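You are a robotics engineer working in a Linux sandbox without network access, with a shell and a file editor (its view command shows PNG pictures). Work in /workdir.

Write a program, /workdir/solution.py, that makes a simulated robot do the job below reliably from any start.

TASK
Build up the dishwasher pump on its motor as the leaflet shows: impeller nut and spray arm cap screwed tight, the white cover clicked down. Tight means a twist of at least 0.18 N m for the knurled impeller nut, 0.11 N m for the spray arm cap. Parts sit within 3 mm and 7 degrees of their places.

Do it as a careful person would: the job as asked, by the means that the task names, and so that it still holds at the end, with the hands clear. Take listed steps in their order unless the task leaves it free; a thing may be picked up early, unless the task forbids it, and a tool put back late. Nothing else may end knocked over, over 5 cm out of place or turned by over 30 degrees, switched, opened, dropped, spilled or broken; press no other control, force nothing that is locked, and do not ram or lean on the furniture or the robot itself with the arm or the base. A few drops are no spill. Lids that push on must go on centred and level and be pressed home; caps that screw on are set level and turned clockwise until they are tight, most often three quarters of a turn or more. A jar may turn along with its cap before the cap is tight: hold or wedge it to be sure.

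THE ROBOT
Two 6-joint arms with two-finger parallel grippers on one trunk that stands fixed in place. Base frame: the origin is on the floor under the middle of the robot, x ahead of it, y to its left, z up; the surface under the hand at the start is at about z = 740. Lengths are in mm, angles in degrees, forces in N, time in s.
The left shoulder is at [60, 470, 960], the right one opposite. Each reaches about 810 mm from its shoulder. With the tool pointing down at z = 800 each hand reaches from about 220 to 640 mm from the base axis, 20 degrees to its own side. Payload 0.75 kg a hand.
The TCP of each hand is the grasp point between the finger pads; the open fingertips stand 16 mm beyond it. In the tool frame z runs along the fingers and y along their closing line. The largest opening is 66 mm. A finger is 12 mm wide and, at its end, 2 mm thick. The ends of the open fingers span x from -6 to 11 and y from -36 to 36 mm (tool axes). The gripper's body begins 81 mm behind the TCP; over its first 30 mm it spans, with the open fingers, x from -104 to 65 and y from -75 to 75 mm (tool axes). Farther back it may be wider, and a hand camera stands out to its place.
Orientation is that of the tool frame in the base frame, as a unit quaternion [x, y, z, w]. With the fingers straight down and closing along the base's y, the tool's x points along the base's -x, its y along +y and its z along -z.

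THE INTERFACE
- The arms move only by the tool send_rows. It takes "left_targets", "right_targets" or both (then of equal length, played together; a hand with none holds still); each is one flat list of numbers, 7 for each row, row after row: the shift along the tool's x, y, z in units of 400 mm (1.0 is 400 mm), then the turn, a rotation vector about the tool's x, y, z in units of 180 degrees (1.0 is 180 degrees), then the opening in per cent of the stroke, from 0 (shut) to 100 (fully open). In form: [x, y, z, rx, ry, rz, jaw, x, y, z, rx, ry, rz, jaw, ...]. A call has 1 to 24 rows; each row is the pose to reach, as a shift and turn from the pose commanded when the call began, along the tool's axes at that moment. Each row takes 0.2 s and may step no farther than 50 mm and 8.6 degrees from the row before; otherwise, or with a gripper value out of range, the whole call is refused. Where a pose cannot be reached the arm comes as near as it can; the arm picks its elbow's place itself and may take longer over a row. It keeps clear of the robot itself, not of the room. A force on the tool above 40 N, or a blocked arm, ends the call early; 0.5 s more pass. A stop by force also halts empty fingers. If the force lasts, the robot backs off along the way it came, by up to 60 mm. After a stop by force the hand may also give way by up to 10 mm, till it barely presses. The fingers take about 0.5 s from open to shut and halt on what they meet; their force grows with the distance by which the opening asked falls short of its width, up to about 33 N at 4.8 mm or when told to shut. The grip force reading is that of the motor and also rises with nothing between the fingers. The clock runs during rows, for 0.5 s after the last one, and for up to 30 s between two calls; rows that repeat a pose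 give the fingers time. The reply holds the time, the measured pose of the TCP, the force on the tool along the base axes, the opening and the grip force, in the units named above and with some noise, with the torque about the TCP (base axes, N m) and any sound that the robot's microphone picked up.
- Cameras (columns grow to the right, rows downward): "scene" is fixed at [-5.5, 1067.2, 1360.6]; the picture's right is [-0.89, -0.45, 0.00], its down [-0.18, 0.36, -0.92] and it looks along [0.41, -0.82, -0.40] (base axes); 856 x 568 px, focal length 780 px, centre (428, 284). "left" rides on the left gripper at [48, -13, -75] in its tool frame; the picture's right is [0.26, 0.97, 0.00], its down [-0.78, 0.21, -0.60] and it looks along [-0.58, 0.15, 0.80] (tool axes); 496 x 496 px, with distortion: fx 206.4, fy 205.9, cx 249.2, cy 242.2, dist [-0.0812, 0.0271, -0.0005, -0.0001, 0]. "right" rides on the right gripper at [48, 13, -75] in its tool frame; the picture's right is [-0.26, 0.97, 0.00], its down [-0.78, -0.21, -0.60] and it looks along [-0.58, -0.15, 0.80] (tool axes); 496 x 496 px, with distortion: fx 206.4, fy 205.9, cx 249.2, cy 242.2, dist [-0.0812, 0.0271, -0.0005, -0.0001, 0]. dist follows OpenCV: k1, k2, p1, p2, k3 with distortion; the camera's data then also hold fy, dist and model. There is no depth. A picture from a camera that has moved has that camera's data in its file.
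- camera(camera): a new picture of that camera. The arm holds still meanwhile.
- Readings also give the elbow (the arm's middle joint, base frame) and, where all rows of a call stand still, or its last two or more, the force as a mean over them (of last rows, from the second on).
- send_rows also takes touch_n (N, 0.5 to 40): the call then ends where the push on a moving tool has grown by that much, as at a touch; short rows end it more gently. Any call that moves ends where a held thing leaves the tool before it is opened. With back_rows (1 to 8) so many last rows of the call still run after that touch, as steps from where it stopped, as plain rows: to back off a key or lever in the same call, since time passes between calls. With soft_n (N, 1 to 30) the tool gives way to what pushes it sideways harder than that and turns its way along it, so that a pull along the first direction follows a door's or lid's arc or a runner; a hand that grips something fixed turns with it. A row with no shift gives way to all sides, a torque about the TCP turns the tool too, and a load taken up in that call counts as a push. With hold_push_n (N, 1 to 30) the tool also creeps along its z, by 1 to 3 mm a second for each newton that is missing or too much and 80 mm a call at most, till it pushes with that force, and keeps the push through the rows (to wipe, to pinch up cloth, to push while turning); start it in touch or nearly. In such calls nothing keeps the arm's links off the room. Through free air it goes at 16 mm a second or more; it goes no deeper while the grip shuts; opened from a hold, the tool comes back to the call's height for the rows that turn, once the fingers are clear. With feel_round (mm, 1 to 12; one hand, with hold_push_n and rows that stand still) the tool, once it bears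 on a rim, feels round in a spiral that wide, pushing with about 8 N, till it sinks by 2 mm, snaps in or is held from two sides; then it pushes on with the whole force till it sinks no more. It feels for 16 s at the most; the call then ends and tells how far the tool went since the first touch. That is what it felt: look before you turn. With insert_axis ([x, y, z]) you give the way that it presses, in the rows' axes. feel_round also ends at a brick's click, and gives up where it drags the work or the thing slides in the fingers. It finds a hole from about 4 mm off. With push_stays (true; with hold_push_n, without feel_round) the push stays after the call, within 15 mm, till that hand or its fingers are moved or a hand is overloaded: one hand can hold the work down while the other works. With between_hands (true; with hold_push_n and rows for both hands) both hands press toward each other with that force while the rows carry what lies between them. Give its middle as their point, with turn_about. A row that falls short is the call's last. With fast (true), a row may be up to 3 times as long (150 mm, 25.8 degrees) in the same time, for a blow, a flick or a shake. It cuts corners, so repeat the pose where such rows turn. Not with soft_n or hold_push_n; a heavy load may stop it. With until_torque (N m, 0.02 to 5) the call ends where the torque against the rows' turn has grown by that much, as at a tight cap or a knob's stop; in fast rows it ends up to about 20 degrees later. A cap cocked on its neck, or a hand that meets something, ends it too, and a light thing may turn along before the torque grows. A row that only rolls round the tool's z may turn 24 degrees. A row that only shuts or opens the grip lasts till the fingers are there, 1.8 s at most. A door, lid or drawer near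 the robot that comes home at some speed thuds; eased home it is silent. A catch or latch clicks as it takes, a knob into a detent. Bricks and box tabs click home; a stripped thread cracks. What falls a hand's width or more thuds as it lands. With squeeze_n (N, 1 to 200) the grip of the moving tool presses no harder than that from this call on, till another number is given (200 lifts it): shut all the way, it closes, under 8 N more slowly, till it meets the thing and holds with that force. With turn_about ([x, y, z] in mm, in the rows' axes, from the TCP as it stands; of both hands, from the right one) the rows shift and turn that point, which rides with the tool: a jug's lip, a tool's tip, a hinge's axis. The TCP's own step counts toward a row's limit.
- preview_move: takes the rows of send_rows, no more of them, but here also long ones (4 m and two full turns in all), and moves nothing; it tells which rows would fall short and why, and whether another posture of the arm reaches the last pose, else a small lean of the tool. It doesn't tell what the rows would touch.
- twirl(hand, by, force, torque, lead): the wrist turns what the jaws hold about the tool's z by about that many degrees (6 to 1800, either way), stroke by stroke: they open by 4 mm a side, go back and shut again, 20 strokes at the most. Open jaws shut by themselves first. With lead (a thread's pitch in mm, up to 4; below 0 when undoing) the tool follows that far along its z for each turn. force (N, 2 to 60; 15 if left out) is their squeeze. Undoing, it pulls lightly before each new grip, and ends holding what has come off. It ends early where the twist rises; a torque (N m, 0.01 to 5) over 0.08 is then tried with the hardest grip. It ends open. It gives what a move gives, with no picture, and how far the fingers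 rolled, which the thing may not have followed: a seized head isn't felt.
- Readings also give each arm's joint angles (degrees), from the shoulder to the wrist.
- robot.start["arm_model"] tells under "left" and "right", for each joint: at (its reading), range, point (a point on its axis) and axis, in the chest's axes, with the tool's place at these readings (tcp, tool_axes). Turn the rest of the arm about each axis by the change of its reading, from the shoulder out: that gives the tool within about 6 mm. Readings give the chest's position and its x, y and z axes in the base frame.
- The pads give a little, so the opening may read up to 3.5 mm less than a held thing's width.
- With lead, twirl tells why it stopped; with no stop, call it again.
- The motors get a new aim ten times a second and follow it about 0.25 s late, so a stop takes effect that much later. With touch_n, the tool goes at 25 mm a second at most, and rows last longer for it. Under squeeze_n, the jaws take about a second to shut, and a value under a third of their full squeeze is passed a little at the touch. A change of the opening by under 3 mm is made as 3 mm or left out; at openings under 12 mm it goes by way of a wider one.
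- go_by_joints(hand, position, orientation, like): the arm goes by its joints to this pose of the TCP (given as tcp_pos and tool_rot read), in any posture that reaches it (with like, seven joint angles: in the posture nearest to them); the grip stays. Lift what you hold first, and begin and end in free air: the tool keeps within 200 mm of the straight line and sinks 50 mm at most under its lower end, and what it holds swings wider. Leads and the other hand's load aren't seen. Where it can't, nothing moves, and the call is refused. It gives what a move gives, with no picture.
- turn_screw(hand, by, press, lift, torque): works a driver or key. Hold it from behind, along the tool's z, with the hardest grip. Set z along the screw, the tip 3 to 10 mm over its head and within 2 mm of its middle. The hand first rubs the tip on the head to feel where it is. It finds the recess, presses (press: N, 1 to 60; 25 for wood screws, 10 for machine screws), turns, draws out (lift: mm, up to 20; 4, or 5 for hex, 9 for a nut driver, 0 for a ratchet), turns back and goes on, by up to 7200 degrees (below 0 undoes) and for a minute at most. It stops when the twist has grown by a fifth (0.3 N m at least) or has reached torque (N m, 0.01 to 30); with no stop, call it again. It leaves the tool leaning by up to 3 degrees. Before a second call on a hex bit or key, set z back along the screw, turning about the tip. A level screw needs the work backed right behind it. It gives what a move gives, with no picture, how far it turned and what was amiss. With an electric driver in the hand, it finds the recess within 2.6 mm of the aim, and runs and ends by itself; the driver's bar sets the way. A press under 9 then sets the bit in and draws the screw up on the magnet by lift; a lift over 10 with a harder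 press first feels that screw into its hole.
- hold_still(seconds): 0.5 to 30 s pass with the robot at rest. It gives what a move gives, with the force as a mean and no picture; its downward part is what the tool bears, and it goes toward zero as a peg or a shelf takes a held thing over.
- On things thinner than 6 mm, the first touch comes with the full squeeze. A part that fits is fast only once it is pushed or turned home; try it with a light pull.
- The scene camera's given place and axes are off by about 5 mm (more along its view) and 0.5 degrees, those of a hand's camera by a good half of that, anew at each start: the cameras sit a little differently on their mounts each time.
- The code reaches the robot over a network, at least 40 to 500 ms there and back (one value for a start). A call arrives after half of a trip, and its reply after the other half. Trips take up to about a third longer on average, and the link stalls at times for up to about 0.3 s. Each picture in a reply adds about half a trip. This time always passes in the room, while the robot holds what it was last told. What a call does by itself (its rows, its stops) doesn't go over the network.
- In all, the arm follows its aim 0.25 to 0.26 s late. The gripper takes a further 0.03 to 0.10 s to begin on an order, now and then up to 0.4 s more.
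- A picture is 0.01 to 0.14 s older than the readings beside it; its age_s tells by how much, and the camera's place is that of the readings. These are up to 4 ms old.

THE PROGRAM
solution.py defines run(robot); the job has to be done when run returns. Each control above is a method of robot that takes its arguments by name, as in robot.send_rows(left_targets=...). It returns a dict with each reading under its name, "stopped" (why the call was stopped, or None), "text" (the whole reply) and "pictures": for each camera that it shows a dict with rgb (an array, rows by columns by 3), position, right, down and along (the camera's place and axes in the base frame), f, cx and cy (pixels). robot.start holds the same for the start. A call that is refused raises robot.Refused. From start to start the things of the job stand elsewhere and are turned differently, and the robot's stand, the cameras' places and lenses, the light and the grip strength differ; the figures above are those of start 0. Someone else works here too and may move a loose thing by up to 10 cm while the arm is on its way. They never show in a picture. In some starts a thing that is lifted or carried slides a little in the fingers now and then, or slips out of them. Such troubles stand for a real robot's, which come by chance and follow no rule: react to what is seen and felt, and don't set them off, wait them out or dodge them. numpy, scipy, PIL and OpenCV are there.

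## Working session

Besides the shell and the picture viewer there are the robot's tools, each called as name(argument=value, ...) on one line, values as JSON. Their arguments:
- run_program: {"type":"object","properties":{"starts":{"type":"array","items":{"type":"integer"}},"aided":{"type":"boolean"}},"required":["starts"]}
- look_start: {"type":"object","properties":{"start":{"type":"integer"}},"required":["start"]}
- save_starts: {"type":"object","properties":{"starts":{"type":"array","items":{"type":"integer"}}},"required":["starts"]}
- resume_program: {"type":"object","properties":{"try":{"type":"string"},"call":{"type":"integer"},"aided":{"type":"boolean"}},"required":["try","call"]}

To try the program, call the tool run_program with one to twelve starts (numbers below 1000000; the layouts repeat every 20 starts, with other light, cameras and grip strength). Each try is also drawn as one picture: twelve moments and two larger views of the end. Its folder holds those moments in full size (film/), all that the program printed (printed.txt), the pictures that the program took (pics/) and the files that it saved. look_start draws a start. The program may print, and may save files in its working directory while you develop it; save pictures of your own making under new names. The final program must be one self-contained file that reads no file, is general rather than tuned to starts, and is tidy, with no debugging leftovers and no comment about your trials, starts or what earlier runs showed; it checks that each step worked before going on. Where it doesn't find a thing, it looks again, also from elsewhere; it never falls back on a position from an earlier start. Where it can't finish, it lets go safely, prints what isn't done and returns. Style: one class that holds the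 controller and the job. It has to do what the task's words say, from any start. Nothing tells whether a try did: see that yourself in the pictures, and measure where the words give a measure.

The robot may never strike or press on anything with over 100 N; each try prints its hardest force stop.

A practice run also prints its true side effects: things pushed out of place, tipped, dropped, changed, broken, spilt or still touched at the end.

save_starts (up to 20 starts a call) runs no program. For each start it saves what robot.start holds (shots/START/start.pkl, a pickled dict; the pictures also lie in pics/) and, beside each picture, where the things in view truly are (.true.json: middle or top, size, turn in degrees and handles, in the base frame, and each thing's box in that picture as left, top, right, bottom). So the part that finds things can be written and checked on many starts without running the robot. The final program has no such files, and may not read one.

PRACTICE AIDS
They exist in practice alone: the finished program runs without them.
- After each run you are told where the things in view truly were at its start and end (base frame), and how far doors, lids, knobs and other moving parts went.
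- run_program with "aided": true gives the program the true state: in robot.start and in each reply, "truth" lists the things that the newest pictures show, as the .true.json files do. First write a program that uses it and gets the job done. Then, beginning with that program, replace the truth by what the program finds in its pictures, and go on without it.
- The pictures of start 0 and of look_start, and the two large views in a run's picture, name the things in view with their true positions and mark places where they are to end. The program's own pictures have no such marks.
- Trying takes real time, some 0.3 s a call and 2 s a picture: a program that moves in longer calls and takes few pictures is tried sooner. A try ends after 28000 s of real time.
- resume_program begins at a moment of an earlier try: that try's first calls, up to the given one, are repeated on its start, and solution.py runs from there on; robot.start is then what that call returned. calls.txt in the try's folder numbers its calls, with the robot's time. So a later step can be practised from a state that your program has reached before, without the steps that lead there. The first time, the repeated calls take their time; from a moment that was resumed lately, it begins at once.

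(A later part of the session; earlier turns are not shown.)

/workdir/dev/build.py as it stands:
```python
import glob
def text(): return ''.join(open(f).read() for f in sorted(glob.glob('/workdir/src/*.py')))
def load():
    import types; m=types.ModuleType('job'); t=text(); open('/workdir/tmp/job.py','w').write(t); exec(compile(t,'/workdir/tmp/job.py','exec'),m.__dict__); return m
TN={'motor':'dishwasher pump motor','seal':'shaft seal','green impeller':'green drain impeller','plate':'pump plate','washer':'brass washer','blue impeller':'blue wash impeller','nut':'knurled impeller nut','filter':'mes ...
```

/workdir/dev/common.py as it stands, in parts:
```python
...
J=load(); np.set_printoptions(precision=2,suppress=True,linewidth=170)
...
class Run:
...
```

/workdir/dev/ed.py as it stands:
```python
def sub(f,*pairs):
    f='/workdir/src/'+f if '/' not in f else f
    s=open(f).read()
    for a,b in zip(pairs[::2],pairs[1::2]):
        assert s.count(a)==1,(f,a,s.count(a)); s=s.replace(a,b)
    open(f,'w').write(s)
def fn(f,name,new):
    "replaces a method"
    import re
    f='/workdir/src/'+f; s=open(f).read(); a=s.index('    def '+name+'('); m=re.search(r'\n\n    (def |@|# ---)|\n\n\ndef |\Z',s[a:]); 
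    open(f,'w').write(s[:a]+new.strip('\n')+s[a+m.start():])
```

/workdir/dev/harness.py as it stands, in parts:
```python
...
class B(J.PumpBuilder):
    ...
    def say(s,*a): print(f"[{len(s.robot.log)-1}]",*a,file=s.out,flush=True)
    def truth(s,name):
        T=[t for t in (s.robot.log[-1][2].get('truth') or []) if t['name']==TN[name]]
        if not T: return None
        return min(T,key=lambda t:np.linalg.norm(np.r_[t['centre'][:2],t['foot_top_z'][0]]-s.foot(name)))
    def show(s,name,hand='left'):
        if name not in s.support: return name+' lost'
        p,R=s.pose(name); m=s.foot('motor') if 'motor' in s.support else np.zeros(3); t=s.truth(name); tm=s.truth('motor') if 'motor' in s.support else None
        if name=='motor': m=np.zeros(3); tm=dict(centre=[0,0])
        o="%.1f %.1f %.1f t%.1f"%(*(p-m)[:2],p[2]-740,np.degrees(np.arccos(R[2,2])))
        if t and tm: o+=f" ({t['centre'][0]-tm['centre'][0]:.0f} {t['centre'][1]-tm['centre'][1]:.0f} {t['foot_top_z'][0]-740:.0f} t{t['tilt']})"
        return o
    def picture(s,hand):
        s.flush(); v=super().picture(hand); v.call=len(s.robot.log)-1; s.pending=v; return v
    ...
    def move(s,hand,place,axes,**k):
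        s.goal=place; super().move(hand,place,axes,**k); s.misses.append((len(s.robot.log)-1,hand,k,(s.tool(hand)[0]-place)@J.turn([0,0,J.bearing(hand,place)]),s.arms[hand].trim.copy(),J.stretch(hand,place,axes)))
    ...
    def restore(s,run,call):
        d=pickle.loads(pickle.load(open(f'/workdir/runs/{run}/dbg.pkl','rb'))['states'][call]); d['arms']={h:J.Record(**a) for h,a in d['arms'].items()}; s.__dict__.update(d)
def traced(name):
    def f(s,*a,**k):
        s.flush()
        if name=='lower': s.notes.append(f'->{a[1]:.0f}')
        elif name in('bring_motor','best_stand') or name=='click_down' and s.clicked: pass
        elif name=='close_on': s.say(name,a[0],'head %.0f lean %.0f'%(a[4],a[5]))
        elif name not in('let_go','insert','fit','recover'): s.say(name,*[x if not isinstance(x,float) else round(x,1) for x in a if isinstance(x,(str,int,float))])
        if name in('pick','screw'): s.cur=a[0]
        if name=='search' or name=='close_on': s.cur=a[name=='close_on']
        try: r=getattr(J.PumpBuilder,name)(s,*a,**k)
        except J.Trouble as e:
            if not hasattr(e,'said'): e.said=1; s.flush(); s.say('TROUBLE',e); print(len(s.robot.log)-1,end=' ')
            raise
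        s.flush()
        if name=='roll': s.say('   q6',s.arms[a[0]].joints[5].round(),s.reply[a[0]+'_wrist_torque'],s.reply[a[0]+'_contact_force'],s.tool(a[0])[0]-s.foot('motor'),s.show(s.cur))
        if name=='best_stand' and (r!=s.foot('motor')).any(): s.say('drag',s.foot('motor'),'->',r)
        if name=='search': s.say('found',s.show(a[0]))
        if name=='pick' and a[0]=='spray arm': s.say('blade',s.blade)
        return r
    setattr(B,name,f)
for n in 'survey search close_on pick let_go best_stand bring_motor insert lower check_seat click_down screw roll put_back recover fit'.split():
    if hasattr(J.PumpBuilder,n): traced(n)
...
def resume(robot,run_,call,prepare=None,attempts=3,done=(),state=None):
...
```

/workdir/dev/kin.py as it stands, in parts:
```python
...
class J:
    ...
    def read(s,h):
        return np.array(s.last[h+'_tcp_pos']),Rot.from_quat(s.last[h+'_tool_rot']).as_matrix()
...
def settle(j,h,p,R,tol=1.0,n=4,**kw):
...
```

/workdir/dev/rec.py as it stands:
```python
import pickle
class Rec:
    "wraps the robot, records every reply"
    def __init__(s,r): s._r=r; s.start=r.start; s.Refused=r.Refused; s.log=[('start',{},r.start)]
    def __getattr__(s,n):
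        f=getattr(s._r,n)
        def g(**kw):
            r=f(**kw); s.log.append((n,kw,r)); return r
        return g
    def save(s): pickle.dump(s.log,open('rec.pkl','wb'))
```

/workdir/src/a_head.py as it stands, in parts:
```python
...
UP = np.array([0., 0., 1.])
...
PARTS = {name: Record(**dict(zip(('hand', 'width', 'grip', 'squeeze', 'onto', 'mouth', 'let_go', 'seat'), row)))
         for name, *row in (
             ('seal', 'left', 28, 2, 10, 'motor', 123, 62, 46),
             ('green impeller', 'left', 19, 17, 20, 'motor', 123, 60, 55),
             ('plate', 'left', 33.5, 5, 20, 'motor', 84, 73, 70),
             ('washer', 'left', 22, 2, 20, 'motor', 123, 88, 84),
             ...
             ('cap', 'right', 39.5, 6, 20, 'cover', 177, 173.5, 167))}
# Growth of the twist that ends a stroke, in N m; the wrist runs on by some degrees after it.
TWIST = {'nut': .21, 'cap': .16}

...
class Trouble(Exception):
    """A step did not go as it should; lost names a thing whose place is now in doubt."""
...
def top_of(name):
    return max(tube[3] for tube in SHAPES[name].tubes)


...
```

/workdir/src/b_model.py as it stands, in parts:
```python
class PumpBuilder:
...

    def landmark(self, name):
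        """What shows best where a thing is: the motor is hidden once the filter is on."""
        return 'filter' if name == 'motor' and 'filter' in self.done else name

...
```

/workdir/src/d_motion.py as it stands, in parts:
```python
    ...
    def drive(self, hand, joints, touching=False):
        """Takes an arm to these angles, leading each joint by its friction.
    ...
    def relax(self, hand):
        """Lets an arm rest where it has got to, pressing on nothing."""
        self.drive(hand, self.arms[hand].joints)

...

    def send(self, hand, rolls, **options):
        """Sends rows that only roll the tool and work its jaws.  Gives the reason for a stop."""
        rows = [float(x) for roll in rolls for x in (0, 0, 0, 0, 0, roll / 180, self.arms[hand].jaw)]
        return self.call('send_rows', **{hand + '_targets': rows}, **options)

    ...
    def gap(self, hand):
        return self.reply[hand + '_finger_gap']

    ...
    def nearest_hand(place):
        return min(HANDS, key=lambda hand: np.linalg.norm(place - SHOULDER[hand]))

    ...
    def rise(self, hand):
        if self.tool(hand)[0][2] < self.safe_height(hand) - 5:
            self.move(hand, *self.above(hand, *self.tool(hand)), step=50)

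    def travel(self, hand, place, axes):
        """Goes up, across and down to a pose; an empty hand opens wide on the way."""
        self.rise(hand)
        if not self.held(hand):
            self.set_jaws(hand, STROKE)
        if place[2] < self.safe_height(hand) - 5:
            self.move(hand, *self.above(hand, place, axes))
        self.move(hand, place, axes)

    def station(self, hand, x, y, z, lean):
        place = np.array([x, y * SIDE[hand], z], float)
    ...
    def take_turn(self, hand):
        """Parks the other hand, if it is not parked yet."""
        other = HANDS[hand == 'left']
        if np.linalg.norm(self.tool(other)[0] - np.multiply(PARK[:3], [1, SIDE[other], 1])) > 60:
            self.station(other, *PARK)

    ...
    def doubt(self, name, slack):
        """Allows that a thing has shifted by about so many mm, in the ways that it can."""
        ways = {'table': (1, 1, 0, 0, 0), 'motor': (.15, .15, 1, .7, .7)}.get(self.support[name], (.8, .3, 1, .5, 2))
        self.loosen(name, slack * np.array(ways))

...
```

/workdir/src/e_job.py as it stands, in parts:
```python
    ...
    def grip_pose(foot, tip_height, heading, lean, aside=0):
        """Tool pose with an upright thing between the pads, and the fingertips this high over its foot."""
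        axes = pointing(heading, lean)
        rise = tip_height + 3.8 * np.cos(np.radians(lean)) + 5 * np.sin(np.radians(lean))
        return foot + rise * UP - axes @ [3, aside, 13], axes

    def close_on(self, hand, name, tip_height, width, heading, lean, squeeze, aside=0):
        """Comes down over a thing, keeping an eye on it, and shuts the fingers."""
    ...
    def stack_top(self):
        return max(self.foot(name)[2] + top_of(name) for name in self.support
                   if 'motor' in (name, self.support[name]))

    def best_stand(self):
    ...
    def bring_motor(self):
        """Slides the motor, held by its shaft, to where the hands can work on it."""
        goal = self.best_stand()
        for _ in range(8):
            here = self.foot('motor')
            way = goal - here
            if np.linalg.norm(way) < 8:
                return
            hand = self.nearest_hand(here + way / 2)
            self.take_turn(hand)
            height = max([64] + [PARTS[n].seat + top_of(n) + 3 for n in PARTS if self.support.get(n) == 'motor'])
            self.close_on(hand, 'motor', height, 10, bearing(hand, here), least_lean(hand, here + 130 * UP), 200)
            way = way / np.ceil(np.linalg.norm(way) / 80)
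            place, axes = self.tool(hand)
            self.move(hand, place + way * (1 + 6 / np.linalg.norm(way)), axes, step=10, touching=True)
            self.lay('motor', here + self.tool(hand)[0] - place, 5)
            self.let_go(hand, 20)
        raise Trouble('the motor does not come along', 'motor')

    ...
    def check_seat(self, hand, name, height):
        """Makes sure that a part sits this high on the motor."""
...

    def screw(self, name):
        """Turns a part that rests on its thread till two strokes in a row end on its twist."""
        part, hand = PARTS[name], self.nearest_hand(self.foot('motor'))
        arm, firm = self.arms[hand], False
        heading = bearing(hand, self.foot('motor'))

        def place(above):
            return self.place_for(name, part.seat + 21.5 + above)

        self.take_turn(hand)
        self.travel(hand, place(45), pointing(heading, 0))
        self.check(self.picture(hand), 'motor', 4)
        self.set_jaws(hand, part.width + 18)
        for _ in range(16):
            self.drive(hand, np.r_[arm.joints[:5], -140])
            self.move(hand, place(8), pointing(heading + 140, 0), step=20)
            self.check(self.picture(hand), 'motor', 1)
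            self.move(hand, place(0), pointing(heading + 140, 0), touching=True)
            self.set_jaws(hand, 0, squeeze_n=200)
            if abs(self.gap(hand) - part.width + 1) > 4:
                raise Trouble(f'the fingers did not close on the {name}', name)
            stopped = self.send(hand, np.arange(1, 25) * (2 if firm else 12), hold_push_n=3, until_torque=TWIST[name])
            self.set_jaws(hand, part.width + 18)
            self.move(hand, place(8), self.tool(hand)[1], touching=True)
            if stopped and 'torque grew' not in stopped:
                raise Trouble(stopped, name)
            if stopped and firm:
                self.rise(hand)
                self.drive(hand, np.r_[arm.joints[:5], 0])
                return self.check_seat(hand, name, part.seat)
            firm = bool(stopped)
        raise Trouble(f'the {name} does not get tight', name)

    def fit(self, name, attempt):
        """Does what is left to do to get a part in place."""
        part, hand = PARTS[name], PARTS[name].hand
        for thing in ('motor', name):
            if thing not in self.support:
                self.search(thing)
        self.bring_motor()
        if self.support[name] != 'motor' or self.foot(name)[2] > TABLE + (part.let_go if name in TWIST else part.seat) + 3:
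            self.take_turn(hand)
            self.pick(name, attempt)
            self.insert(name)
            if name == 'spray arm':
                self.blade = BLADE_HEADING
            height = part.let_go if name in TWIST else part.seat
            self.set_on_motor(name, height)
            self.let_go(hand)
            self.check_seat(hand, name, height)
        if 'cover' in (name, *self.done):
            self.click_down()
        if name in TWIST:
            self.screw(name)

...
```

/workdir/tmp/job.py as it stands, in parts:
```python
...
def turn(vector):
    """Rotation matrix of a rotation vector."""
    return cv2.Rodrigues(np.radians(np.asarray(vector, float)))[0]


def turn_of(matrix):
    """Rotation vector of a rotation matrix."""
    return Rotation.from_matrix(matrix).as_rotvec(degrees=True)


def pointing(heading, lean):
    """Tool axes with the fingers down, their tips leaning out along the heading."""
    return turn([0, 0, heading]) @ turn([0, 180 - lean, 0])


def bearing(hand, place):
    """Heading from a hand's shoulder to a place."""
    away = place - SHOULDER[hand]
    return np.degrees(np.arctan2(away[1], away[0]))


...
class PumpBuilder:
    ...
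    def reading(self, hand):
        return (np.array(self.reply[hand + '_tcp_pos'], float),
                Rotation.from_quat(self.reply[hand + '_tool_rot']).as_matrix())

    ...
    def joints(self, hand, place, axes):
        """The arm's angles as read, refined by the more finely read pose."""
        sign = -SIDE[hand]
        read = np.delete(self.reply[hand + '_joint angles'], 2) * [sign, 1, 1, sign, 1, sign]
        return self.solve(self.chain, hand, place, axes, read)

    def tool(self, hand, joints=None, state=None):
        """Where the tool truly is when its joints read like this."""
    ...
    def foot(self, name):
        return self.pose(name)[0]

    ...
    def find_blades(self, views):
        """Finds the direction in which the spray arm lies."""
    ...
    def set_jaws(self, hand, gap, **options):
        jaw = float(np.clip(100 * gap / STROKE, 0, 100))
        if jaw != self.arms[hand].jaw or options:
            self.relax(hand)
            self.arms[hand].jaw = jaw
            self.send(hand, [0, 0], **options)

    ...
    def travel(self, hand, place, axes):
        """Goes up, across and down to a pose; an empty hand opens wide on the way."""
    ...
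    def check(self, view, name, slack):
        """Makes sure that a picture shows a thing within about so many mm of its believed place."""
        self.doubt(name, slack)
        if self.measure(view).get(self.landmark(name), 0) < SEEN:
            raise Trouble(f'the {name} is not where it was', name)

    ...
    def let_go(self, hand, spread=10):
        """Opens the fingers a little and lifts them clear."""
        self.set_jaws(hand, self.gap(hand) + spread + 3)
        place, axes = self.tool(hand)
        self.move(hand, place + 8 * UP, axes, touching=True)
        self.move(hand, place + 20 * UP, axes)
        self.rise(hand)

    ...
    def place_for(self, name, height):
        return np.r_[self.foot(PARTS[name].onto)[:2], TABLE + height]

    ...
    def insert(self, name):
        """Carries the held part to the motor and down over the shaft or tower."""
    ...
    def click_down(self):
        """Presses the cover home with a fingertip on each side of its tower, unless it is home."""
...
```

```bash
cd /workdir && cat runs/033_start8/trace.txt | cut -c1-170
```

```text
[738] screw cap
[747]   -1.4 1.2 172.7 t0.1 (0 0 173 t0) .67 m.69 g65.9 Fz-1
[753]   -0.7 0.6 170.9 t0.1 (0 0 173 t0) .38 m.71 g57.0 Fz1
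[756]    shut 37.8 tool miss [-0.7  0.9 -5.7] F [0.1, -0.3, -0.6]
[757]   STOP stopped in row 10 (left hand): the torque grew by the amount asked; the commanded pose is now the measured one []
[757]    stroke 101 T [0.0, -0.09, -0.1] F [-2.0, 1.6, 0.3] [ -0.6   0.4 182.6] gap 37.8
[763]   -0.6 0.6 170.9 t0.1 (0 0 173 t0) .37 m.73 g57.8 Fz-2
[766]    shut 38.7 tool miss [-0.1 -0.1  0. ] F [1.7, -2.1, 0.4]
[767]    stroke 48 T [0.16, 0.18, 0.06] F [-1.1, 1.6, 9.0] [ -0.6   0.2 188. ] gap 38.7
[773]   -0.5 0.6 170.8 t0.2 (0 0 172 t0) .34 m.74 g57.8 Fz-2
[776]    shut 37.8 tool miss [-0.4  0.1  1. ] F [-0.9, 1.9, -1.0]
[777]   STOP  ['heard: pop']
[777]    stroke 287 T [0.05, 0.21, 0.07] F [-0.4, 0.0, 3.2] [ -0.6  -0.  188.8] gap 37.8
[783]   -0.4 0.6 170.8 t0.3 (0 0 172 t0) .39 m.52 g57.8 Fz-2
[786]    shut 38.7 tool miss [ 0.5 -0.2  1.5] F [1.5, -2.5, 1.1]
[787]    stroke 287 T [-0.09, 0.12, 0.02] F [-1.4, 1.7, -0.1] [ -0.5   0.1 188.7] gap 38.9
[793]   -0.4 0.5 170.7 t0.4 (0 0 171 t0) .58 m.51 g57.9 Fz-1
[796]    shut 38.2 tool miss [-0.2  0.6  7.4] F [-2.3, 3.7, -0.1]
[797]    stroke 288 T [0.1, 0.09, 0.03] F [0.6, -1.8, 0.9] [ -0.3   0.  192.8] gap 37.9
[803]   -0.4 0.5 170.6 t0.3 (0 0 169 t0) .63 m.50 g57.9 Fz-2
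[806]    shut 38.2 tool miss [-0.2  0.3 -2.6] F [0.2, 0.6, -0.5]
[807]    stroke 288 T [0.02, 0.16, 0.04] F [-2.9, 2.1, 1.2] [ -0.    1.2 184.4] gap 38.2
[813]   -0.3 0.5 170.6 t0.3 (0 0 168 t0) .59 m.50 g57.3 Fz-2
[816]    shut 38.6 tool miss [ 0.3 -0.3  5.2] F [-0.8, -0.1, -0.6]
[817]    stroke 287 T [-0.16, 0.19, 0.1] F [1.7, -4.1, 4.8] [  1.3  -0.7 192.1] gap 38.1
[823]   -0.3 0.4 170.5 t0.3 (0 0 168 t0) .59 m.55 g57.1 Fz-2
[826]    shut 37.9 tool miss [-0.6 -0.4  0.3] F [-2.5, 3.4, -0.1]
[827]    stroke 287 T [-0.13, 0.24, 0.07] F [0.2, -0.7, 2.9] [ -0.    0.2 188.4] gap 37.9
[833]   -0.2 0.4 170.4 t0.3 (0 0 168 t0) .57 m.49 g57.9 Fz-2
[836]    shut 38.7 tool miss [ 0.2 -0.2  1.3] F [1.0, -2.4, 1.3]
[837]    stroke 287 T [-0.22, 0.09, 0.15] F [0.8, 1.0, 8.8] [  2.8  -0.3 188.2] gap 38.2
[843]   -0.2 0.4 170.4 t0.3 (0 0 168 t0) .54 m.67 g57.3 Fz-1
[846]    shut 37.8 tool miss [0.  0.4 1. ] F [1.2, -3.2, -0.2]
[847]    stroke 287 T [0.03, 0.21, 0.05] F [0.1, -1.6, 7.4] [  1.4   0.3 188.9] gap 37.8
[853]   -0.2 0.4 170.3 t0.3 (0 0 168 t0) .54 m.48 g57.8 Fz-1
[856]    shut 38.9 tool miss [-0.5 -0.2  6. ] F [-4.0, 6.6, -4.2]
[857]    stroke 287 T [0.2, 0.13, 0.12] F [1.9, -1.9, 12.1] [  1.5   0.1 189.7] gap 38.9
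[863]   -0.2 0.4 170.3 t0.4 (0 0 168 t0) .60 m.59 g57.9 Fz-1
[866]    shut 37.8 tool miss [-0.5 -0.   1.8] F [1.1, -2.2, 2.6]
[867]    stroke 288 T [-0.01, 0.0, 0.01] F [-0.1, 0.1, -1.7] [  0.6   0.9 190.3] gap 37.8
[873]   -0.2 0.4 170.2 t0.4 (0 0 168 t0) .62 m.50 g57.8 Fz-2
[876]    shut 38.7 tool miss [-0.6  0.5 -0.4] F [-0.5, 1.3, -0.6]
[877]    stroke 287 T [-0.07, 0.08, 0.09] F [-1.7, 1.7, 5.7] [  1.6   0.8 187.7] gap 38.6
[883]   -0.1 0.4 170.2 t0.5 (0 0 168 t0) .54 m.47 g57.6 Fz-2
[886]    shut 37.9 tool miss [-0.4 -1.   1.3] F [0.5, -2.1, 1.1]
[887]    stroke 287 T [0.04, 0.04, -0.02] F [-1.3, 0.2, 0.7] [  0.9   0.1 189.6] gap 37.8
[893]   -0.1 0.4 170.1 t0.5 (0 0 168 t0) .57 m.68 g57.8 Fz-1
[896]    shut 38.1 tool miss [-0.4 -0.3  0.3] F [0.7, -0.7, -0.2]
[897]    stroke 287 T [-0.11, 0.07, 0.18] F [0.4, 0.4, 9.9] [  2.8  -0.  187.4] gap 38.1
[903]   -0.1 0.4 170.1 t0.6 (0 0 168 t0) .52 m.49 g57.0 Fz-2
[906]    shut 38.4 tool miss [ 0.3 -0.2  0.3] F [0.4, -0.9, 0.0]
[907]    stroke 287 T [0.15, 0.13, 0.1] F [2.6, -4.0, 9.9] [  2.4   0.5 188.2] gap 38.1
[910] TROUBLE the cap does not get tight
[911] search cap
[924]   -0.6 -0.1 166.5 t0.5 (0 0 168 t0) .68 m.62 g65.9 Fz-2 SHIFT[-0.8 -0.1 -0.5]0.36>0.68
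[924] found -0.6 -0.1 166.5 t0.5 (0 0 168 t0)
[924] drag [379.8  11.6 740. ] -> [374.9  11.6 740. ]
[924] click_down
[933]   -0.4 -0.0 166.5 t0.4 (0 0 168 t0) .63 m.76 g65.9 Fz-1
[943]   STOP  ['heard: snap']
[946] screw cap
[949]   -0.4 -0.1 166.6 t0.4 (0 0 167 t0) .68 m.77 g65.9 Fz0
[955]   -0.4 -0.1 166.6 t0.4 (0 0 167 t0) .62 m.76 g57.0 Fz1
[958]    shut 38.2 tool miss [-0.9 -0.4 -0.3] F [-4.6, 5.4, -3.4]
[959]   STOP stopped in row 3 (left hand): the torque grew by the amount asked; the commanded pose is now the measured one []
[959]    stroke 15 T [-0.11, -0.1, -0.21] F [1.4, -3.6, 1.6] [ -2.6  -2.9 188.4] gap 38.1
[965]   -0.3 -0.1 166.6 t0.4 (0 0 167 t0) .62 m.75 g57.0 Fz-1
[968]    shut 37.8 tool miss [-0.6  0.5  1.9] F [1.0, -2.5, 2.0]
[969]   STOP stopped in row 3 (left hand): the torque grew by the amount asked; the commanded pose is now the measured one []
[969]    stroke 2 T [-0.15, -0.29, -0.23] F [-3.2, 3.0, -0.1] [ -0.6   0.7 190.5] gap 37.8
[974] check_seat left cap 167
[977]   0.1 0.1 167.0 t0.0 (0 0 167 t0) .67 m.72 g65.8 Fz-2
```

```bash
cd /workdir/dev && export OMP_NUM_THREADS=1 && cat > raw.py <<'E'
from common import *
R=Run(sys.argv[1]); b=R.b; L=R.L; M={m[0]:m for m in R.D['misses']}
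for i in range(int(sys.argv[2]),int(sys.argv[3])+1):
    n,k,r=L[i]
    if n=='camera': print(i,'cam'); continue
    h=k.get('hand') or ('left' if 'left_targets' in k else 'right'); b.reply=r; q=b.joints(h,*b.reading(h)); sg=-J.SIDE[h]
    d=(np.delete(k['like'],2)*[sg,1,1,sg,1,sg]-q) if 'like' in k else ''
    tr=pickle.loads(R.D['states'][i])['arms'][h]['trim'][:,1:3].ravel()
    print(i,n[:4],np.round(r[h+'_tcp_pos'],1),'F',r[h+'_contact_force'],'lead',d,'trim',tr,'miss',M[i][3].round(1) if i in M else '')
E
python raw.py 033_start8 748 767; python raw.py 033_start8 788 797
```

```text
748 go_b [375.8  13.6 971.5] F [2.6, -2.6, 2.3] lead [ 0.02 -1.58 -0.12  0.17 -0.06  0.01] trim [-0.03 -0.18  0.4   0.22] miss 
749 send [375.5  14.2 970.6] F [0.4, -0.8, 0.6] lead  trim [-0.03 -0.18  0.4   0.22] miss 
750 go_b [376.   14.  971.3] F [2.3, -2.6, 0.7] lead [-0.03 -1.59 -0.01  0.02 -0.18 -0.12] trim [-0.03 -0.18  0.4   0.22] miss 
751 go_b [378.2  14.2 952.7] F [5.2, -6.6, 1.6] lead [ 0.05 -3.19  0.61  0.01 -0.5  -0.52] trim [-0.03 -0.18  0.4   0.22] miss 
752 go_b [377.2  12.7 936.7] F [5.6, -6.8, 1.1] lead [-0.1  -3.35  1.02 -0.16 -0.93  0.02] trim [-0.15 -0.18  0.4   0.28] miss [-0.  -0.7  0.6]
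753 cam
754 go_b [376.5  13.7 922.2] F [1.0, -1.1, 2.4] lead [ 0.24 -0.19 -0.1  -0.26  0.02  0.41] trim [-0.3  -0.18  0.4   0.38] miss [-0.5  0.2 -4.8]
755 go_b [375.7  14.1 921.1] F [-1.4, 1.7, -1.2] lead [-0.01 -1.6  -0.54  0.16 -0.07  0.03] trim [-0.3  -0.18  0.4   0.38] miss 
756 send [376.   14.1 921.3] F [0.1, -0.3, -0.6] lead  trim [-0.3  -0.18  0.4   0.38] miss 
757 send [376.2  13.7 921. ] F [-2.0, 1.6, 0.3] lead  trim [-0.3  -0.18  0.4   0.38] miss 
758 go_b [376.2  13.7 920.9] F [2.0, -4.4, 5.4] lead [-0.   -1.62 -0.29  0.02 -0.08  0.38] trim [-0.3  -0.18  0.4   0.38] miss 
759 send [376.2  13.7 921.1] F [-0.1, -0.4, 0.2] lead  trim [-0.3  -0.18  0.4   0.38] miss 
760 go_b [377.   13.  932.2] F [-4.1, 6.1, -1.0] lead [ 0.26 -0.14 -1.36 -0.17  0.67  0.18] trim [-0.3  -0.18  0.4   0.38] miss [ 0.4 -0.1 -2.8]
761 go_b [378.3  13.2 929.2] F [2.6, -4.2, 1.1] lead [-0.09 -1.92 -0.29 -0.07  0.12 -0.35] trim [-0.3  -0.18  0.4   0.38] miss 
762 go_b [377.1  13.6 932.1] F [-3.9, 5.9, -2.0] lead [ 0.17  0.17 -1.95 -0.2   1.02 -0.12] trim [-0.3  -0.18  0.4   0.38] miss [-0.1  0.7 -2.9]
763 cam
764 go_b [375.9  12.8 927.5] F [4.5, -6.7, 0.7] lead [-0.27 -3.13  0.4   0.25 -0.34 -0.14] trim [-0.3  -0.28  0.49  0.38] miss [0.1 0.2 0.4]
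765 go_b [376.   12.9 927.1] F [-2.7, 2.1, -1.7] lead [ 0.02 -1.58 -0.4  -0.11  0.    0.05] trim [-0.3  -0.28  0.49  0.38] miss 
766 send [375.5  12.7 927.1] F [1.7, -2.1, 0.4] lead  trim [-0.3  -0.28  0.49  0.38] miss 
767 send [375.   13.  926.5] F [-1.1, 1.6, 9.0] lead  trim [-0.3  -0.28  0.49  0.38] miss 
788 go_b [375.3  12.2 926.6] F [-2.3, 1.2, 0.1] lead [ 0.01 -1.77 -0.21 -0.02 -0.12 -0.09] trim [-0.3  -0.12  0.12  0.38] miss 
789 send [375.3  12.2 926.7] F [0.9, -1.9, 0.9] lead  trim [-0.3  -0.12  0.12  0.38] miss 
790 go_b [375.8  12.6 933.4] F [-4.1, 6.0, -2.0] lead [ 0.23 -0.2  -1.37 -0.21  0.52  0.07] trim [-0.3  -0.12  0.12  0.38] miss [-0.2  0.2 -1.1]
791 go_b [377.   12.6 930.3] F [4.3, -5.1, 1.3] lead [-0.08 -2.13 -0.13 -0.07  0.03 -0.4 ] trim [-0.3  -0.12  0.12  0.38] miss 
792 go_b [375.6  12.2 935.1] F [-3.5, 5.2, -0.9] lead [-0.17 -0.33 -0.84  0.09  0.12 -0.34] trim [-0.3  -0.12  0.12  0.38] miss [ 0.1 -0.1  0.5]
793 cam
794 go_b [377.1  11.9 933.5] F [1.2, -2.0, 0.9] lead [ 0.2  -1.3   1.12 -0.19 -0.98  0.41] trim [-0.3  -0.09  0.1   0.38] miss [0.4 0.1 7. ]
795 go_b [377.   13.  932.3] F [-2.4, 3.8, -2.2] lead [-0.06 -1.67 -0.65  0.02 -0.02 -0.06] trim [-0.3  -0.09  0.1   0.38] miss 
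796 send [376.6  12.7 933.9] F [-2.3, 3.7, -0.1] lead  trim [-0.3  -0.09  0.1   0.38] miss 
797 send [376.6  12.  930.7] F [0.6, -1.8, 0.9] lead  trim [-0.3  -0.09  0.1   0.38] miss 
```

```bash
cd /workdir && cat > solution.py <<'E'
import sys; sys.path.insert(0,'/workdir/dev')
import harness, numpy as np
J=harness.J
def job(b):
    b.restore('033_start8',976); b.cur='cap'; h='left'
    hd=J.bearing(h,b.foot('motor')); R=J.pointing(hd,0); side=J.turn([0,0,hd])[:,1]
    for kind in ('side','pull','tilt'):
        b.click_down(); p=b.place_for('cap',188.5)
        b.travel(h,p+[0,0,40],R); b.check(b.picture(h),'motor',2); p=b.place_for('cap',188.5)
        for _ in range(3): b.move(h,p,R,step=20)
        b.set_jaws(h,0,squeeze_n=200); p,A=b.tool(h); b.say(kind)
        for i in range(1,13):
            b.move(h,p+(side*i if kind=='side' else [0,0,3*i] if kind=='pull' else 0),A@J.turn([.5*i*(kind=='tilt'),0,0]),touching=True)
            t=b.truth('cover'); b.say(i,(b.tool(h)[0]-p)@J.turn([0,0,hd]),J.turn_of(A.T@b.tool(h)[1]),'F',np.array(b.reply['left_contact_force'])@J.turn([0,0,hd]),'T',(np.array(b.reply['left_wrist_torque'])@J.turn([0,0,hd])*100),t and (t['centre'],t['tilt']))
            if not b.clicked: break
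        b.move(h,p,A,touching=True); b.let_go(h)
def run(robot): harness.run(robot,job,976)
E
```

```text
(no output)
```

resume_program(try="033_start8", call=976, aided=true)

```text
start 8: the program ran to its end; ended at 1280 s after 84 calls; force stops 0; side effects: none; picture: runs/034_start8/film.png
truly, at the start (base frame, mm): dishwasher pump motor middle [372.0, 11.0, 801.0], turned -97.0 degrees; shaft seal middle [321.0, 179.0, 748.0], turned -92.0 degrees; green drain impeller middle [391.0, 270.0, 758.0], turned -63.0 degrees; pump plate middle [366.0, 398.0, 750.0], turned -50.0 degrees; brass washer middle [391.0, 177.0, 748.0], turned -92.0 degrees; blue wash impeller middle [476.0, 205.0, 754.0], turned -92.0 degrees; mesh filter middle [510.0, 354.0, 766.0], turned -92.0 degrees; red bearing ring middle [373.0, -165.0, 748.0], turned -91.0 degrees; red bearing ring middle [322.0, -278.0, 748.0], turned 25.0 degrees; spray arm middle [399.0, -351.0, 753.0], turned -1.0 degrees; knurled impeller nut middle [556.0, 203.0, 750.0], turned -92.0 degrees; pump cover middle [482.0, -208.0, 795.0], turned -91.0 degrees; spray arm cap middle [292.0, -204.0, 757.0], turned -91.0 degrees; spray arm tray middle [401.0, -266.0, 746.0], turned -91.0 degrees; wide pump tray middle [439.0, 291.0, 746.0], turned -92.0 degrees; pump leaflet middle [720.0, -2.0, 873.0], turned -90.0 degrees
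truly, at the end (base frame, mm): dishwasher pump motor middle [372.0, 11.0, 801.0], turned -97.0 degrees; mesh filter middle [373.0, 11.0, 809.0], turned -133.0 degrees; red bearing ring middle [372.0, 11.0, 903.0], turned -16.0 degrees; red bearing ring middle [373.0, 11.0, 877.0], turned -174.0 degrees; spray arm middle [372.0, 12.0, 890.0], turned 156.0 degrees; pump cover middle [372.0, 11.0, 866.0], turned 79.0 degrees; spray arm cap middle [372.0, 11.0, 922.0], turned 56.0 degrees; spray arm tray middle [401.0, -266.0, 746.0], turned -91.0 degrees; wide pump tray middle [439.0, 291.0, 746.0], turned -92.0 degrees; pump leaflet middle [720.0, -2.0, 873.0], turned -90.0 degrees; ginger tin middle [385.0, -735.0, 778.0], turned -95.0 degrees; nutmeg tin middle [465.0, -735.0, 778.0], turned -84.0 degrees
calls 1061 clock 1279.8 cpu 1
```

```bash
cd /workdir && cat runs/034_start8/trace.txt | cut -c1-170
```

```text
[978]   0.2 0.0 167.2 t0.2 (0 -1 168 t0) .66 m.69 g65.6 Fz-2
[985]    shut 38.7 tool miss [ 0.4 -0.8  2.8] F [-1.6, 2.5, 0.6]
[985] side
[986] 1 [-0.   0.3  0.1] [-0.  -0.   0.2] F [-4.8  0.1 -0.3] T [  0.8 -16.4  -1. ] ([372.0, 11.0, 867.0], 0)
[987] 2 [0.3 0.6 0.1] [-0.1 -0.1  0.1] F [3.6 0.3 0.3] T [-6.5  8.2  0. ] ([373.0, 11.0, 867.0], 0)
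[988] 3 [0.2 1.7 0.1] [ 0.5 -0.   0.4] F [ 0.7 -0.7 -0.1] T [-2.6 -5.5  1. ] ([373.0, 12.0, 867.0], 1)
[989] 4 [-0.2  1.9  0. ] [ 0.4  0.  -0.2] F [ 4.9 -2.8  1.5] T [-23.   15.9   0. ] ([373.0, 12.0, 867.0], 1)
[990] 5 [0.1 1.8 0.1] [ 0.3 -0.1  0.5] F [-3.5 -3.   0.6] T [-26.3   6.   -1. ] ([373.0, 12.0, 867.0], 1)
[991] 6 [0.2 1.9 0.1] [ 0.2 -0.   0.4] F [-4.3 -3.   0.4] T [-27.1   3.   -1. ] ([373.0, 12.0, 867.0], 1)
[992] 7 [-0.6  1.6  0.3] [0.3 0.2 0.4] F [-1.8 -2.5  0.6] T [-23.  -12.1   1. ] ([373.0, 12.0, 867.0], 1)
[993] 8 [0.1 1.8 0.1] [0.4 0.  0.8] F [ 5.3 -2.2 -0.3] T [-25.2   4.   -3. ] ([373.0, 12.0, 867.0], 1)
[994] 9 [0.3 1.9 0.1] [ 0.4 -0.1  0.6] F [ 7.  -4.   6.1] T [-28.8  19.9  -2. ] ([373.0, 12.0, 867.0], 1)
[995] 10 [0.4 2.  0.3] [ 0.3 -0.1  0.8] F [-6.3 -3.8 -0.7] T [-33.1  -7.5   1. ] ([373.0, 12.0, 867.0], 1)
[996] 11 [0.1 2.4 0.3] [0.5 0.1 0.7] F [ 2.9 -2.8  1.4] T [-30.7  -9.2  -1. ] ([373.0, 12.0, 867.0], 1)
[997] 12 [0.1 2.6 0.3] [ 0.6 -0.   0.9] F [ 6.  -4.4  0.8] T [-37.6   9.    6. ] ([373.0, 12.0, 867.0], 1)
[1007]   0.2 0.1 167.4 t0.2 (1 0 168 t0) .66 m.68 g65.6 Fz-2
[1013]    shut 38.6 tool miss [0.1 0.2 1.5] F [0.4, -3.0, 1.0]
[1013] pull
[1014] 1 [-0.4 -0.1  3.4] [0.1 0.1 0. ] F [-7.5  0.6 -4. ] T [ -0.2 -10.8  -5. ] ([373.0, 11.0, 870.0], 0)
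[1015] 2 [-0.5 -0.1  3.6] [0.1 0.1 0. ] F [-7.8 -0.2 -4.3] T [-2.9 -7.7 -6. ] ([373.0, 12.0, 870.0], 0)
[1016] 3 [-0.2  0.4  4.9] [-0.1  0.5  0.1] F [-8.7 -0.6 -4.3] T [ 1.5 -8.3 -2. ] ([373.0, 12.0, 871.0], 1)
[1017] 4 [-0.5  0.1  8.8] [-0.1  0.6 -0.1] F [ 0.2 -0.2 -4.2] T [ 0.4 -6.4  0. ] ([372.0, 12.0, 876.0], 1)
[1018] 5 [-0.   0.1 12.8] [-0.   0.4 -0. ] F [-0.3 -0.9 -4. ] T [ 4.1 -6.4  2. ] ([373.0, 12.0, 880.0], 1)
[1019] 6 [ 0.2  0.1 17.1] [-0.   0.3  0. ] F [-0.8 -0.7 -4.1] T [ 2.2 -0.3  0. ] ([373.0, 12.0, 884.0], 0)
[1020] 7 [ 0.2  0.3 22.8] [0.  0.1 0. ] F [-0.8 -0.9 -3.5] T [ 4.3 -7.8  1. ] ([373.0, 11.0, 890.0], 0)
[1021] 8 [-0.5  0.4 22.4] [-0.1  0.1  0. ] F [ 3.6  0.7 -3. ] T [ -2.4 -10.5  -3. ] ([373.0, 12.0, 889.0], 0)
[1022] 9 [-0.3 -0.5 23.3] [ 0.1  0.7 -0. ] F [-8.3  0.8 -4.4] T [-1.2 -5.3 -3. ] ([372.0, 12.0, 890.0], 1)
[1023] 10 [ 0.3  0.2 27.2] [ 0.1  0.2 -0. ] F [-0.   0.1 -4.6] T [ 1.  -9.2  0. ] ([373.0, 11.0, 894.0], 1)
[1024] 11 [-0.1  0.7 32.4] [ 0.1  0.2 -0.1] F [-2.8  0.5 -3.2] T [-2.3 -3.3 -3. ] ([373.0, 12.0, 899.0], 0)
[1025] 12 [-0.3  0.3 33.7] [-0.2  0.2  0. ] F [-3.9  0.5 -5.1] T [-4.  -5.8  1. ] ([373.0, 12.0, 900.0], 0)
[1035]   0.1 0.1 167.5 t0.2 (0 0 168 t0) .64 m.68 g65.9 Fz-2
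[1042]    shut 38.4 tool miss [ 0.3  0.3 -0.8] F [1.4, -2.4, -0.8]
[1042] tilt
[1043] 1 [0.1 0.8 0.1] [ 0.3 -0.   0. ] F [-2.   0.4 -0.5] T [10.4 -6.   1. ] ([373.0, 12.0, 867.0], 1)
[1044] 2 [-0.   1.4  0.4] [ 0.7  0.  -0.1] F [-0.9 -0.  -0.2] T [10.4 -6.  -3. ] ([374.0, 12.0, 867.0], 1)
[1045] 3 [0.1 1.8 0.4] [ 1.2 -0.   0.1] F [1.4 0.5 0.9] T [16.9 -2.   2. ] ([374.0, 12.0, 867.0], 2)
[1046] 4 [0.1 2.4 0.6] [ 1.6 -0.1 -0. ] F [4.4 0.  2.4] T [16.9  1.7 -3. ] ([374.0, 12.0, 867.0], 2)
[1047] 5 [0.1 3.1 0.7] [ 2.1 -0.3 -0.2] F [-1.6  0.6  2.9] T [25.9  7.6  2. ] ([374.0, 12.0, 867.0], 3)
[1048] 6 [0.1 3.4 0.9] [2.2 0.  0. ] F [-7.4  1.   0.5] T [ 24.4 -15.7  -1. ] ([374.0, 12.0, 868.0], 3)
[1049] 7 [0.  5.1 1. ] [ 3.1 -0.1 -0.4] F [3.4 0.9 0.9] T [29.8 -9.7  0. ] ([375.0, 12.0, 868.0], 4)
[1050] 8 [0.8 3.6 0.1] [ 3.4 -0.4 -0.2] F [6.  1.5 9.1] T [36.8 11.  11. ] ([374.0, 12.0, 867.0], 3)
[1051] 9 [0.4 3.5 0.7] [ 3.7 -0.1  0. ] F [-5.9  1.5 -0.8] T [ 25.4 -21.2   4. ] ([374.0, 12.0, 868.0], 3)
[1052] 10 [0.1 5.  0.5] [ 4.4 -0.2 -0.3] F [6.  1.3 6.2] T [37.6 -5.4 -1. ] ([375.0, 12.0, 868.0], 4)
[1053] 11 [0.3 4.9 0.6] [ 4.5 -0.2 -0.3] F [-1.9  1.8  3.6] T [45.   5.3  6. ] ([375.0, 12.0, 868.0], 4)
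[1054] 12 [0.5 5.6 0.9] [ 5.1 -0.3 -0.4] F [-3.4  1.6  3.1] T [48.   0.8 -1. ] ([375.0, 12.0, 868.0], 4)
```

```bash
cd /workdir && grep -c . runs/034_start8/calls.txt; grep -i -n "heard\|snap\|pop" runs/034_start8/calls.txt | head; diff <(sed -n '1,976p' runs/034_start8/calls.txt) <(sed -n '1,976p' runs/033_start8/calls.txt) | head -8; sed -i "s/b.cur='cap'; h='left'/b.cur='cap'; h='left'; b.clicked=False/; s/        b.click_down(); p=/        b.say(b.truth('cover')['centre'],b.clicked); b.click_down(); b.say(b.truth('cover')['centre']); p=/" solution.py
```

```text
1060
948,976c948,976
< 948 1147.1 s go_by_joints
< 949 1147.3 s camera
< 950 1148.4 s go_by_joints
< 951 1149.5 s send_rows
< 952 1152.2 s go_by_joints
< 953 1153.3 s go_by_joints
< 954 1154.4 s go_by_joints
```

resume_program(try="033_start8", call=976, aided=true)

```text
start 8: the program ran to its end; ended at 1264 s after 69 calls; force stops 0; side effects: none; picture: runs/035_start8/film.png
truly, at the start (base frame, mm): dishwasher pump motor middle [372.0, 11.0, 801.0], turned -97.0 degrees; shaft seal middle [321.0, 179.0, 748.0], turned -92.0 degrees; green drain impeller middle [391.0, 270.0, 758.0], turned -63.0 degrees; pump plate middle [366.0, 398.0, 750.0], turned -50.0 degrees; brass washer middle [391.0, 177.0, 748.0], turned -92.0 degrees; blue wash impeller middle [476.0, 205.0, 754.0], turned -92.0 degrees; mesh filter middle [510.0, 354.0, 766.0], turned -92.0 degrees; red bearing ring middle [373.0, -165.0, 748.0], turned -91.0 degrees; red bearing ring middle [322.0, -278.0, 748.0], turned 25.0 degrees; spray arm middle [399.0, -351.0, 753.0], turned -1.0 degrees; knurled impeller nut middle [556.0, 203.0, 750.0], turned -92.0 degrees; pump cover middle [482.0,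 -208.0, 795.0], turned -91.0 degrees; spray arm cap middle [292.0, -204.0, 757.0], turned -91.0 degrees; spray arm tray middle [401.0, -266.0, 746.0], turned -91.0 degrees; wide pump tray middle [439.0, 291.0, 746.0], turned -92.0 degrees; pump leaflet middle [720.0, -2.0, 873.0], turned -90.0 degrees
truly, at the end (base frame, mm): dishwasher pump motor middle [372.0, 11.0, 801.0], turned -97.0 degrees; mesh filter middle [373.0, 11.0, 809.0], turned -134.0 degrees; red bearing ring middle [374.0, 11.0, 902.0], turned -14.0 degrees; red bearing ring middle [375.0, 10.0, 876.0], turned -173.0 degrees; spray arm middle [374.0, 10.0, 889.0], turned 157.0 degrees; pump cover middle [374.0, 11.0, 865.0], turned 80.0 degrees; spray arm cap middle [374.0, 11.0, 920.0], turned 57.0 degrees; spray arm tray middle [401.0, -266.0, 746.0], turned -91.0 degrees; pump leaflet middle [720.0, -2.0, 873.0], turned -90.0 degrees; wide pump tray middle [439.0, 291.0, 746.0], turned -92.0 degrees; ginger tin middle [385.0, -735.0, 778.0], turned -95.0 degrees; nutmeg tin middle [465.0, -735.0, 778.0], turned -84.0 degrees
1045 calls 1046 clock 1263.9 cpu 1
```

```bash
cd /workdir && cat runs/035_start8/trace.txt | cut -c1-170
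```

```text
[976] [372.0, 10.0, 866.0] False
[976] click_down
[979]   -0.7 0.4 167.0 t0.2 (0 -1 168 t0) .66 m.77 g65.6 Fz-1
[990]   STOP  ['heard: snap']
[993] [372.0, 11.0, 865.0]
[996]   -0.4 0.4 166.9 t0.1 (0 0 167 t0) .67 m.76 g65.6 Fz-1
[1003]    shut 38.6 tool miss [-1.3  0.  -2.9] F [-2.5, 2.7, -0.4]
[1003] side
[1004] 1 [-0.1  0.1 -0. ] [-0. -0. -0.] F [-2.3 -0.3 -0.4] T [-2.9 -7.7  4. ] ([372.0, 11.0, 865.0], 0)
[1005] 2 [-0.   0.1  0. ] [ 0.1 -0.1 -0. ] F [ 1.3 -0.9  0.2] T [1.8 9.7 4. ] ([372.0, 11.0, 865.0], 0)
[1006] 3 [-0.   0.1  0.1] [ 0.1 -0.1 -0. ] F [-4.9 -1.6  0.3] T [ 1.8 -6.1 10. ] ([372.0, 11.0, 865.0], 0)
[1007] 4 [0.  0.2 0.1] [ 0.1 -0.1 -0. ] F [-6.8 -2.1 -0.4] T [ 4.3 -7.8 10. ] ([372.0, 11.0, 865.0], 0)
[1008] 5 [0.1 0.2 0.1] [0.2 0.3 0. ] F [-7.7 -2.   0.2] T [ 12.4 -20.7  17. ] ([372.0, 11.0, 865.0], 0)
[1009] 6 [-0.   0.1 -0.1] [0.2 0.  0. ] F [ 4.8 -4.5  0. ] T [31.9  2.2 12. ] ([372.0, 11.0, 865.0], 0)
[1010] 7 [-0.1  0.2 -0.2] [ 0.2 -0.1 -0.1] F [ 6.5 -2.9  2.9] T [23.9 18.7 16. ] ([372.0, 11.0, 865.0], 0)
[1011] 8 [-0.   0.3  0. ] [ 0.3 -0.   0.1] F [-4.6 -4.1  0.4] T [26.3 -2.4 18. ] ([372.0, 11.0, 865.0], 0)
[1012] 9 [0.  0.4 0. ] [0.4 0.  0.2] F [-2.2 -4.3  0. ] T [17.5 -1.1 20. ] ([372.0, 11.0, 865.0], 0)
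[1013] 10 [ 0.   0.4 -0.1] [0.4 0.  0.4] F [-1.6 -5.7 -2.6] T [ 23.9 -12.9  20. ] ([372.0, 11.0, 865.0], 0)
[1014] 11 [-0.1  0.5  0. ] [0.5 0.1 0.7] F [-4.2 -4.4 -3.7] T [ 17.7 -21.9  12. ] ([372.0, 11.0, 865.0], 0)
[1015]   STOP  ['heard: pop']
[1015] 12 [-0.4  2.9 -0. ] [ 0.5 -0.1  0.9] F [ 3.6 -2.9 -0.6] T [-33.9  -3.3   2. ] ([374.0, 12.0, 865.0], 0)
[1021] [374.0, 12.0, 865.0] False
[1021] click_down
[1026]   -0.2 0.3 167.0 t0.2 (2 1 167 t0) .67 m.73 g65.4 Fz-2
[1045] TROUBLE the cover does not click
```

```bash
cd /workdir/dev
python - <<'E'
from ed import *
fn('e_job.py','click_down','''
    def cover_offset(self, hand):
        """Measures by how much the loose cover, with all that is on it, is off the motor's axis."""
        riders = [name for name in self.on_motor() if 'cover' in (name, PARTS[name].onto)]
        for way, spread in enumerate((1.5, 1.5, 1)):
            slots = [self.slot[name][way] for name in riders]
            self.cov[np.ix_(slots, slots)] += spread ** 2
        view = self.picture(hand)
        self.check(view, 'motor', 1.5)
        if 'spray arm' in riders:
            self.find_blades([view])
        return (self.foot('cover') - self.foot('motor')) * [1, 1, 0]

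    def centre_cover(self, hand):
        """Shifts the loose cover onto the motor's axis, by its tower or the uppermost part on that."""
        name = self.on_motor()[-1]
        self.close_on(hand, name, PARTS[name].grip, PARTS[name].width, self.blade, 0, 200)
        place, axes = self.tool(hand)
        for _ in range(8):
            self.move(hand, place + 2 * UP, axes, touching=True)
            offset = self.cover_offset(hand)
            if np.linalg.norm(offset) < .6:
                break
            place = place - .8 * offset
        self.move(hand, np.r_[self.tool(hand)[0][:2], place[2] - 1], axes, touching=True)
        self.let_go(hand)

    def click_down(self, again=False):
        """Presses the cover home with a fingertip on each side of its tower, giving way to side forces."""
        hand = self.nearest_hand(self.foot('motor'))
        self.take_turn(hand)
        self.travel(hand, *self.grip_pose(self.foot('cover'), 135, self.blade, 0))
        self.check(self.picture(hand), 'motor', 4)
        if np.linalg.norm(self.cover_offset(hand)) > 1.3 or again:
            self.centre_cover(hand)
        place, axes = self.grip_pose(self.foot('cover'), 62, self.blade, 0)
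        self.travel(hand, place, axes, step=25)
        for _ in range(22):
            force = np.array(self.reply[hand + '_contact_force'])
            if self.clicked or force[2] > 35:
                break
            place = place + np.r_[.15 * force[:2] * (force[2] > 8), -3]
            self.move(hand, place, axes, touching=True)
        self.relax(hand)
        self.rise(hand)
        if not self.clicked:
            raise Trouble('the cover does not click')
''')
fn('e_job.py','screw','''
    def screw(self, name):
        """Turns a part that rests on its thread till two strokes in a row end on its twist."""
        part, hand = PARTS[name], self.nearest_hand(self.foot('motor'))
        twist, push = THREADS[name]
        arm, firm = self.arms[hand], False
        heading = bearing(hand, self.foot('motor'))

        def pose(above, roll):
            return self.place_for(name, part.seat + 21.5 + above), pointing(heading + roll, 0)

        self.take_turn(hand)
        self.travel(hand, *pose(45, 0))
        self.check(self.picture(hand), 'motor', 4)
        self.set_jaws(hand, part.width + 18)
        self.move(hand, *pose(8, 0), step=20)
        for _ in range(16):
            self.drive(hand, np.r_[arm.joints[:5], -140])
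            self.doubt(name, 1.5)
            self.check(self.picture(hand), 'motor', 1)
            self.settle(hand, *pose(0, 140))
            self.set_jaws(hand, 0, squeeze_n=200)
            if abs(self.gap(hand) - part.width + 1) > 4:
                raise Trouble(f'the fingers did not close on the {name}', name)
            place, axes = self.tool(hand)
            self.move(hand, place - .5 * push * UP, axes, touching=True)
            stopped = self.send(hand, np.arange(1, 25) * (2 if firm else 12), hold_push_n=push, until_torque=twist)
            self.set_jaws(hand, part.width + 18)
            if stopped and 'torque grew' not in stopped:
                raise Trouble(stopped, name)
            if stopped and firm or part.onto == 'cover' and not self.clicked:
                break
            firm = bool(stopped)
        self.rise(hand)
        self.drive(hand, np.r_[arm.joints[:5], 0])
        if part.onto == 'cover' and not self.clicked:
            raise Trouble('the cover came loose')
        if not (stopped and firm):
            raise Trouble(f'the {name} does not get tight', name)
        self.check_seat(hand, name, part.seat)
''')
sub('e_job.py','''        for _ in range(3):
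            self.move(hand, *pose(0), touching=True)
            if np.abs(self.tool(hand)[0] - pose(0)[0]).max() < 1.2:
                break
''','''        self.settle(hand, *pose(0))
''','''        if 'cover' in (name, *self.done):
            self.click_down()
''','''        if 'cover' in self.on_motor() and not self.clicked:
            self.click_down(again=attempt > 1)
''','''        return max(self.foot(name)[2] + top_of(name) for name in self.support
                   if 'motor' in (name, self.support[name]))
''','''        return max(self.foot(name)[2] + top_of(name) for name in ['motor'] + self.on_motor())
''',"for n in PARTS if self.support.get(n) == 'motor'])","for n in self.on_motor()])")
s=open('../src/e_job.py').read().replace('in TWIST','in THREADS'); open('../src/e_job.py','w').write(s)
sub('a_head.py','''# Growth of the twist that ends a stroke, in N m; the wrist runs on by some degrees after it.
TWIST = {'nut': .21, 'cap': .16}''','''# The growth of the twist that ends a stroke (N m; the wrist runs on by some degrees after it),
# and the push while turning, which also keeps the cover from being levered off.
THREADS = {'nut': (.21, 3), 'cap': (.16, 12)}''')
sub('b_model.py','''    def landmark(self''','''    def on_motor(self):
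        return [name for name in PARTS if self.support.get(name) == 'motor']

    def landmark(self''',"name == 'motor' and 'filter' in self.done else","name == 'motor' and 'filter' in self.on_motor() else")
sub('d_motion.py','''    def send(self''','''    def settle(self, hand, place, axes):
        """Moves to a pose close by, several times if friction keeps the tool from getting there."""
        for _ in range(5):
            self.move(hand, place, axes, touching=True)
            if (np.abs(self.tool(hand)[0] - place) < (.7, .7, 1.5)).all():
                break

    def send(self''','def travel(self, hand, place, axes):','def travel(self, hand, place, axes, step=120):','''        self.move(hand, place, axes)

    def station''','''        self.move(hand, place, axes, step)

    def station''')
sub('/workdir/dev/harness.py',"click_down screw","click_down centre_cover screw","        if name=='search': s.say(","        if name=='cover_offset': s.say('   cover',s.show('cover'))\n        if name=='search': s.say(","elif name not in('let_go',","elif name not in('cover_offset','let_go',","check_seat click_down","check_seat cover_offset click_down")
E
cat > ../solution.py <<'E'
import sys; sys.path.insert(0,'/workdir/dev')
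import harness
def prep(b): b.clicked=False
def run(robot): harness.resume(robot,'035_start8',1020,prep,4)
E
```

```text
(no output)
```

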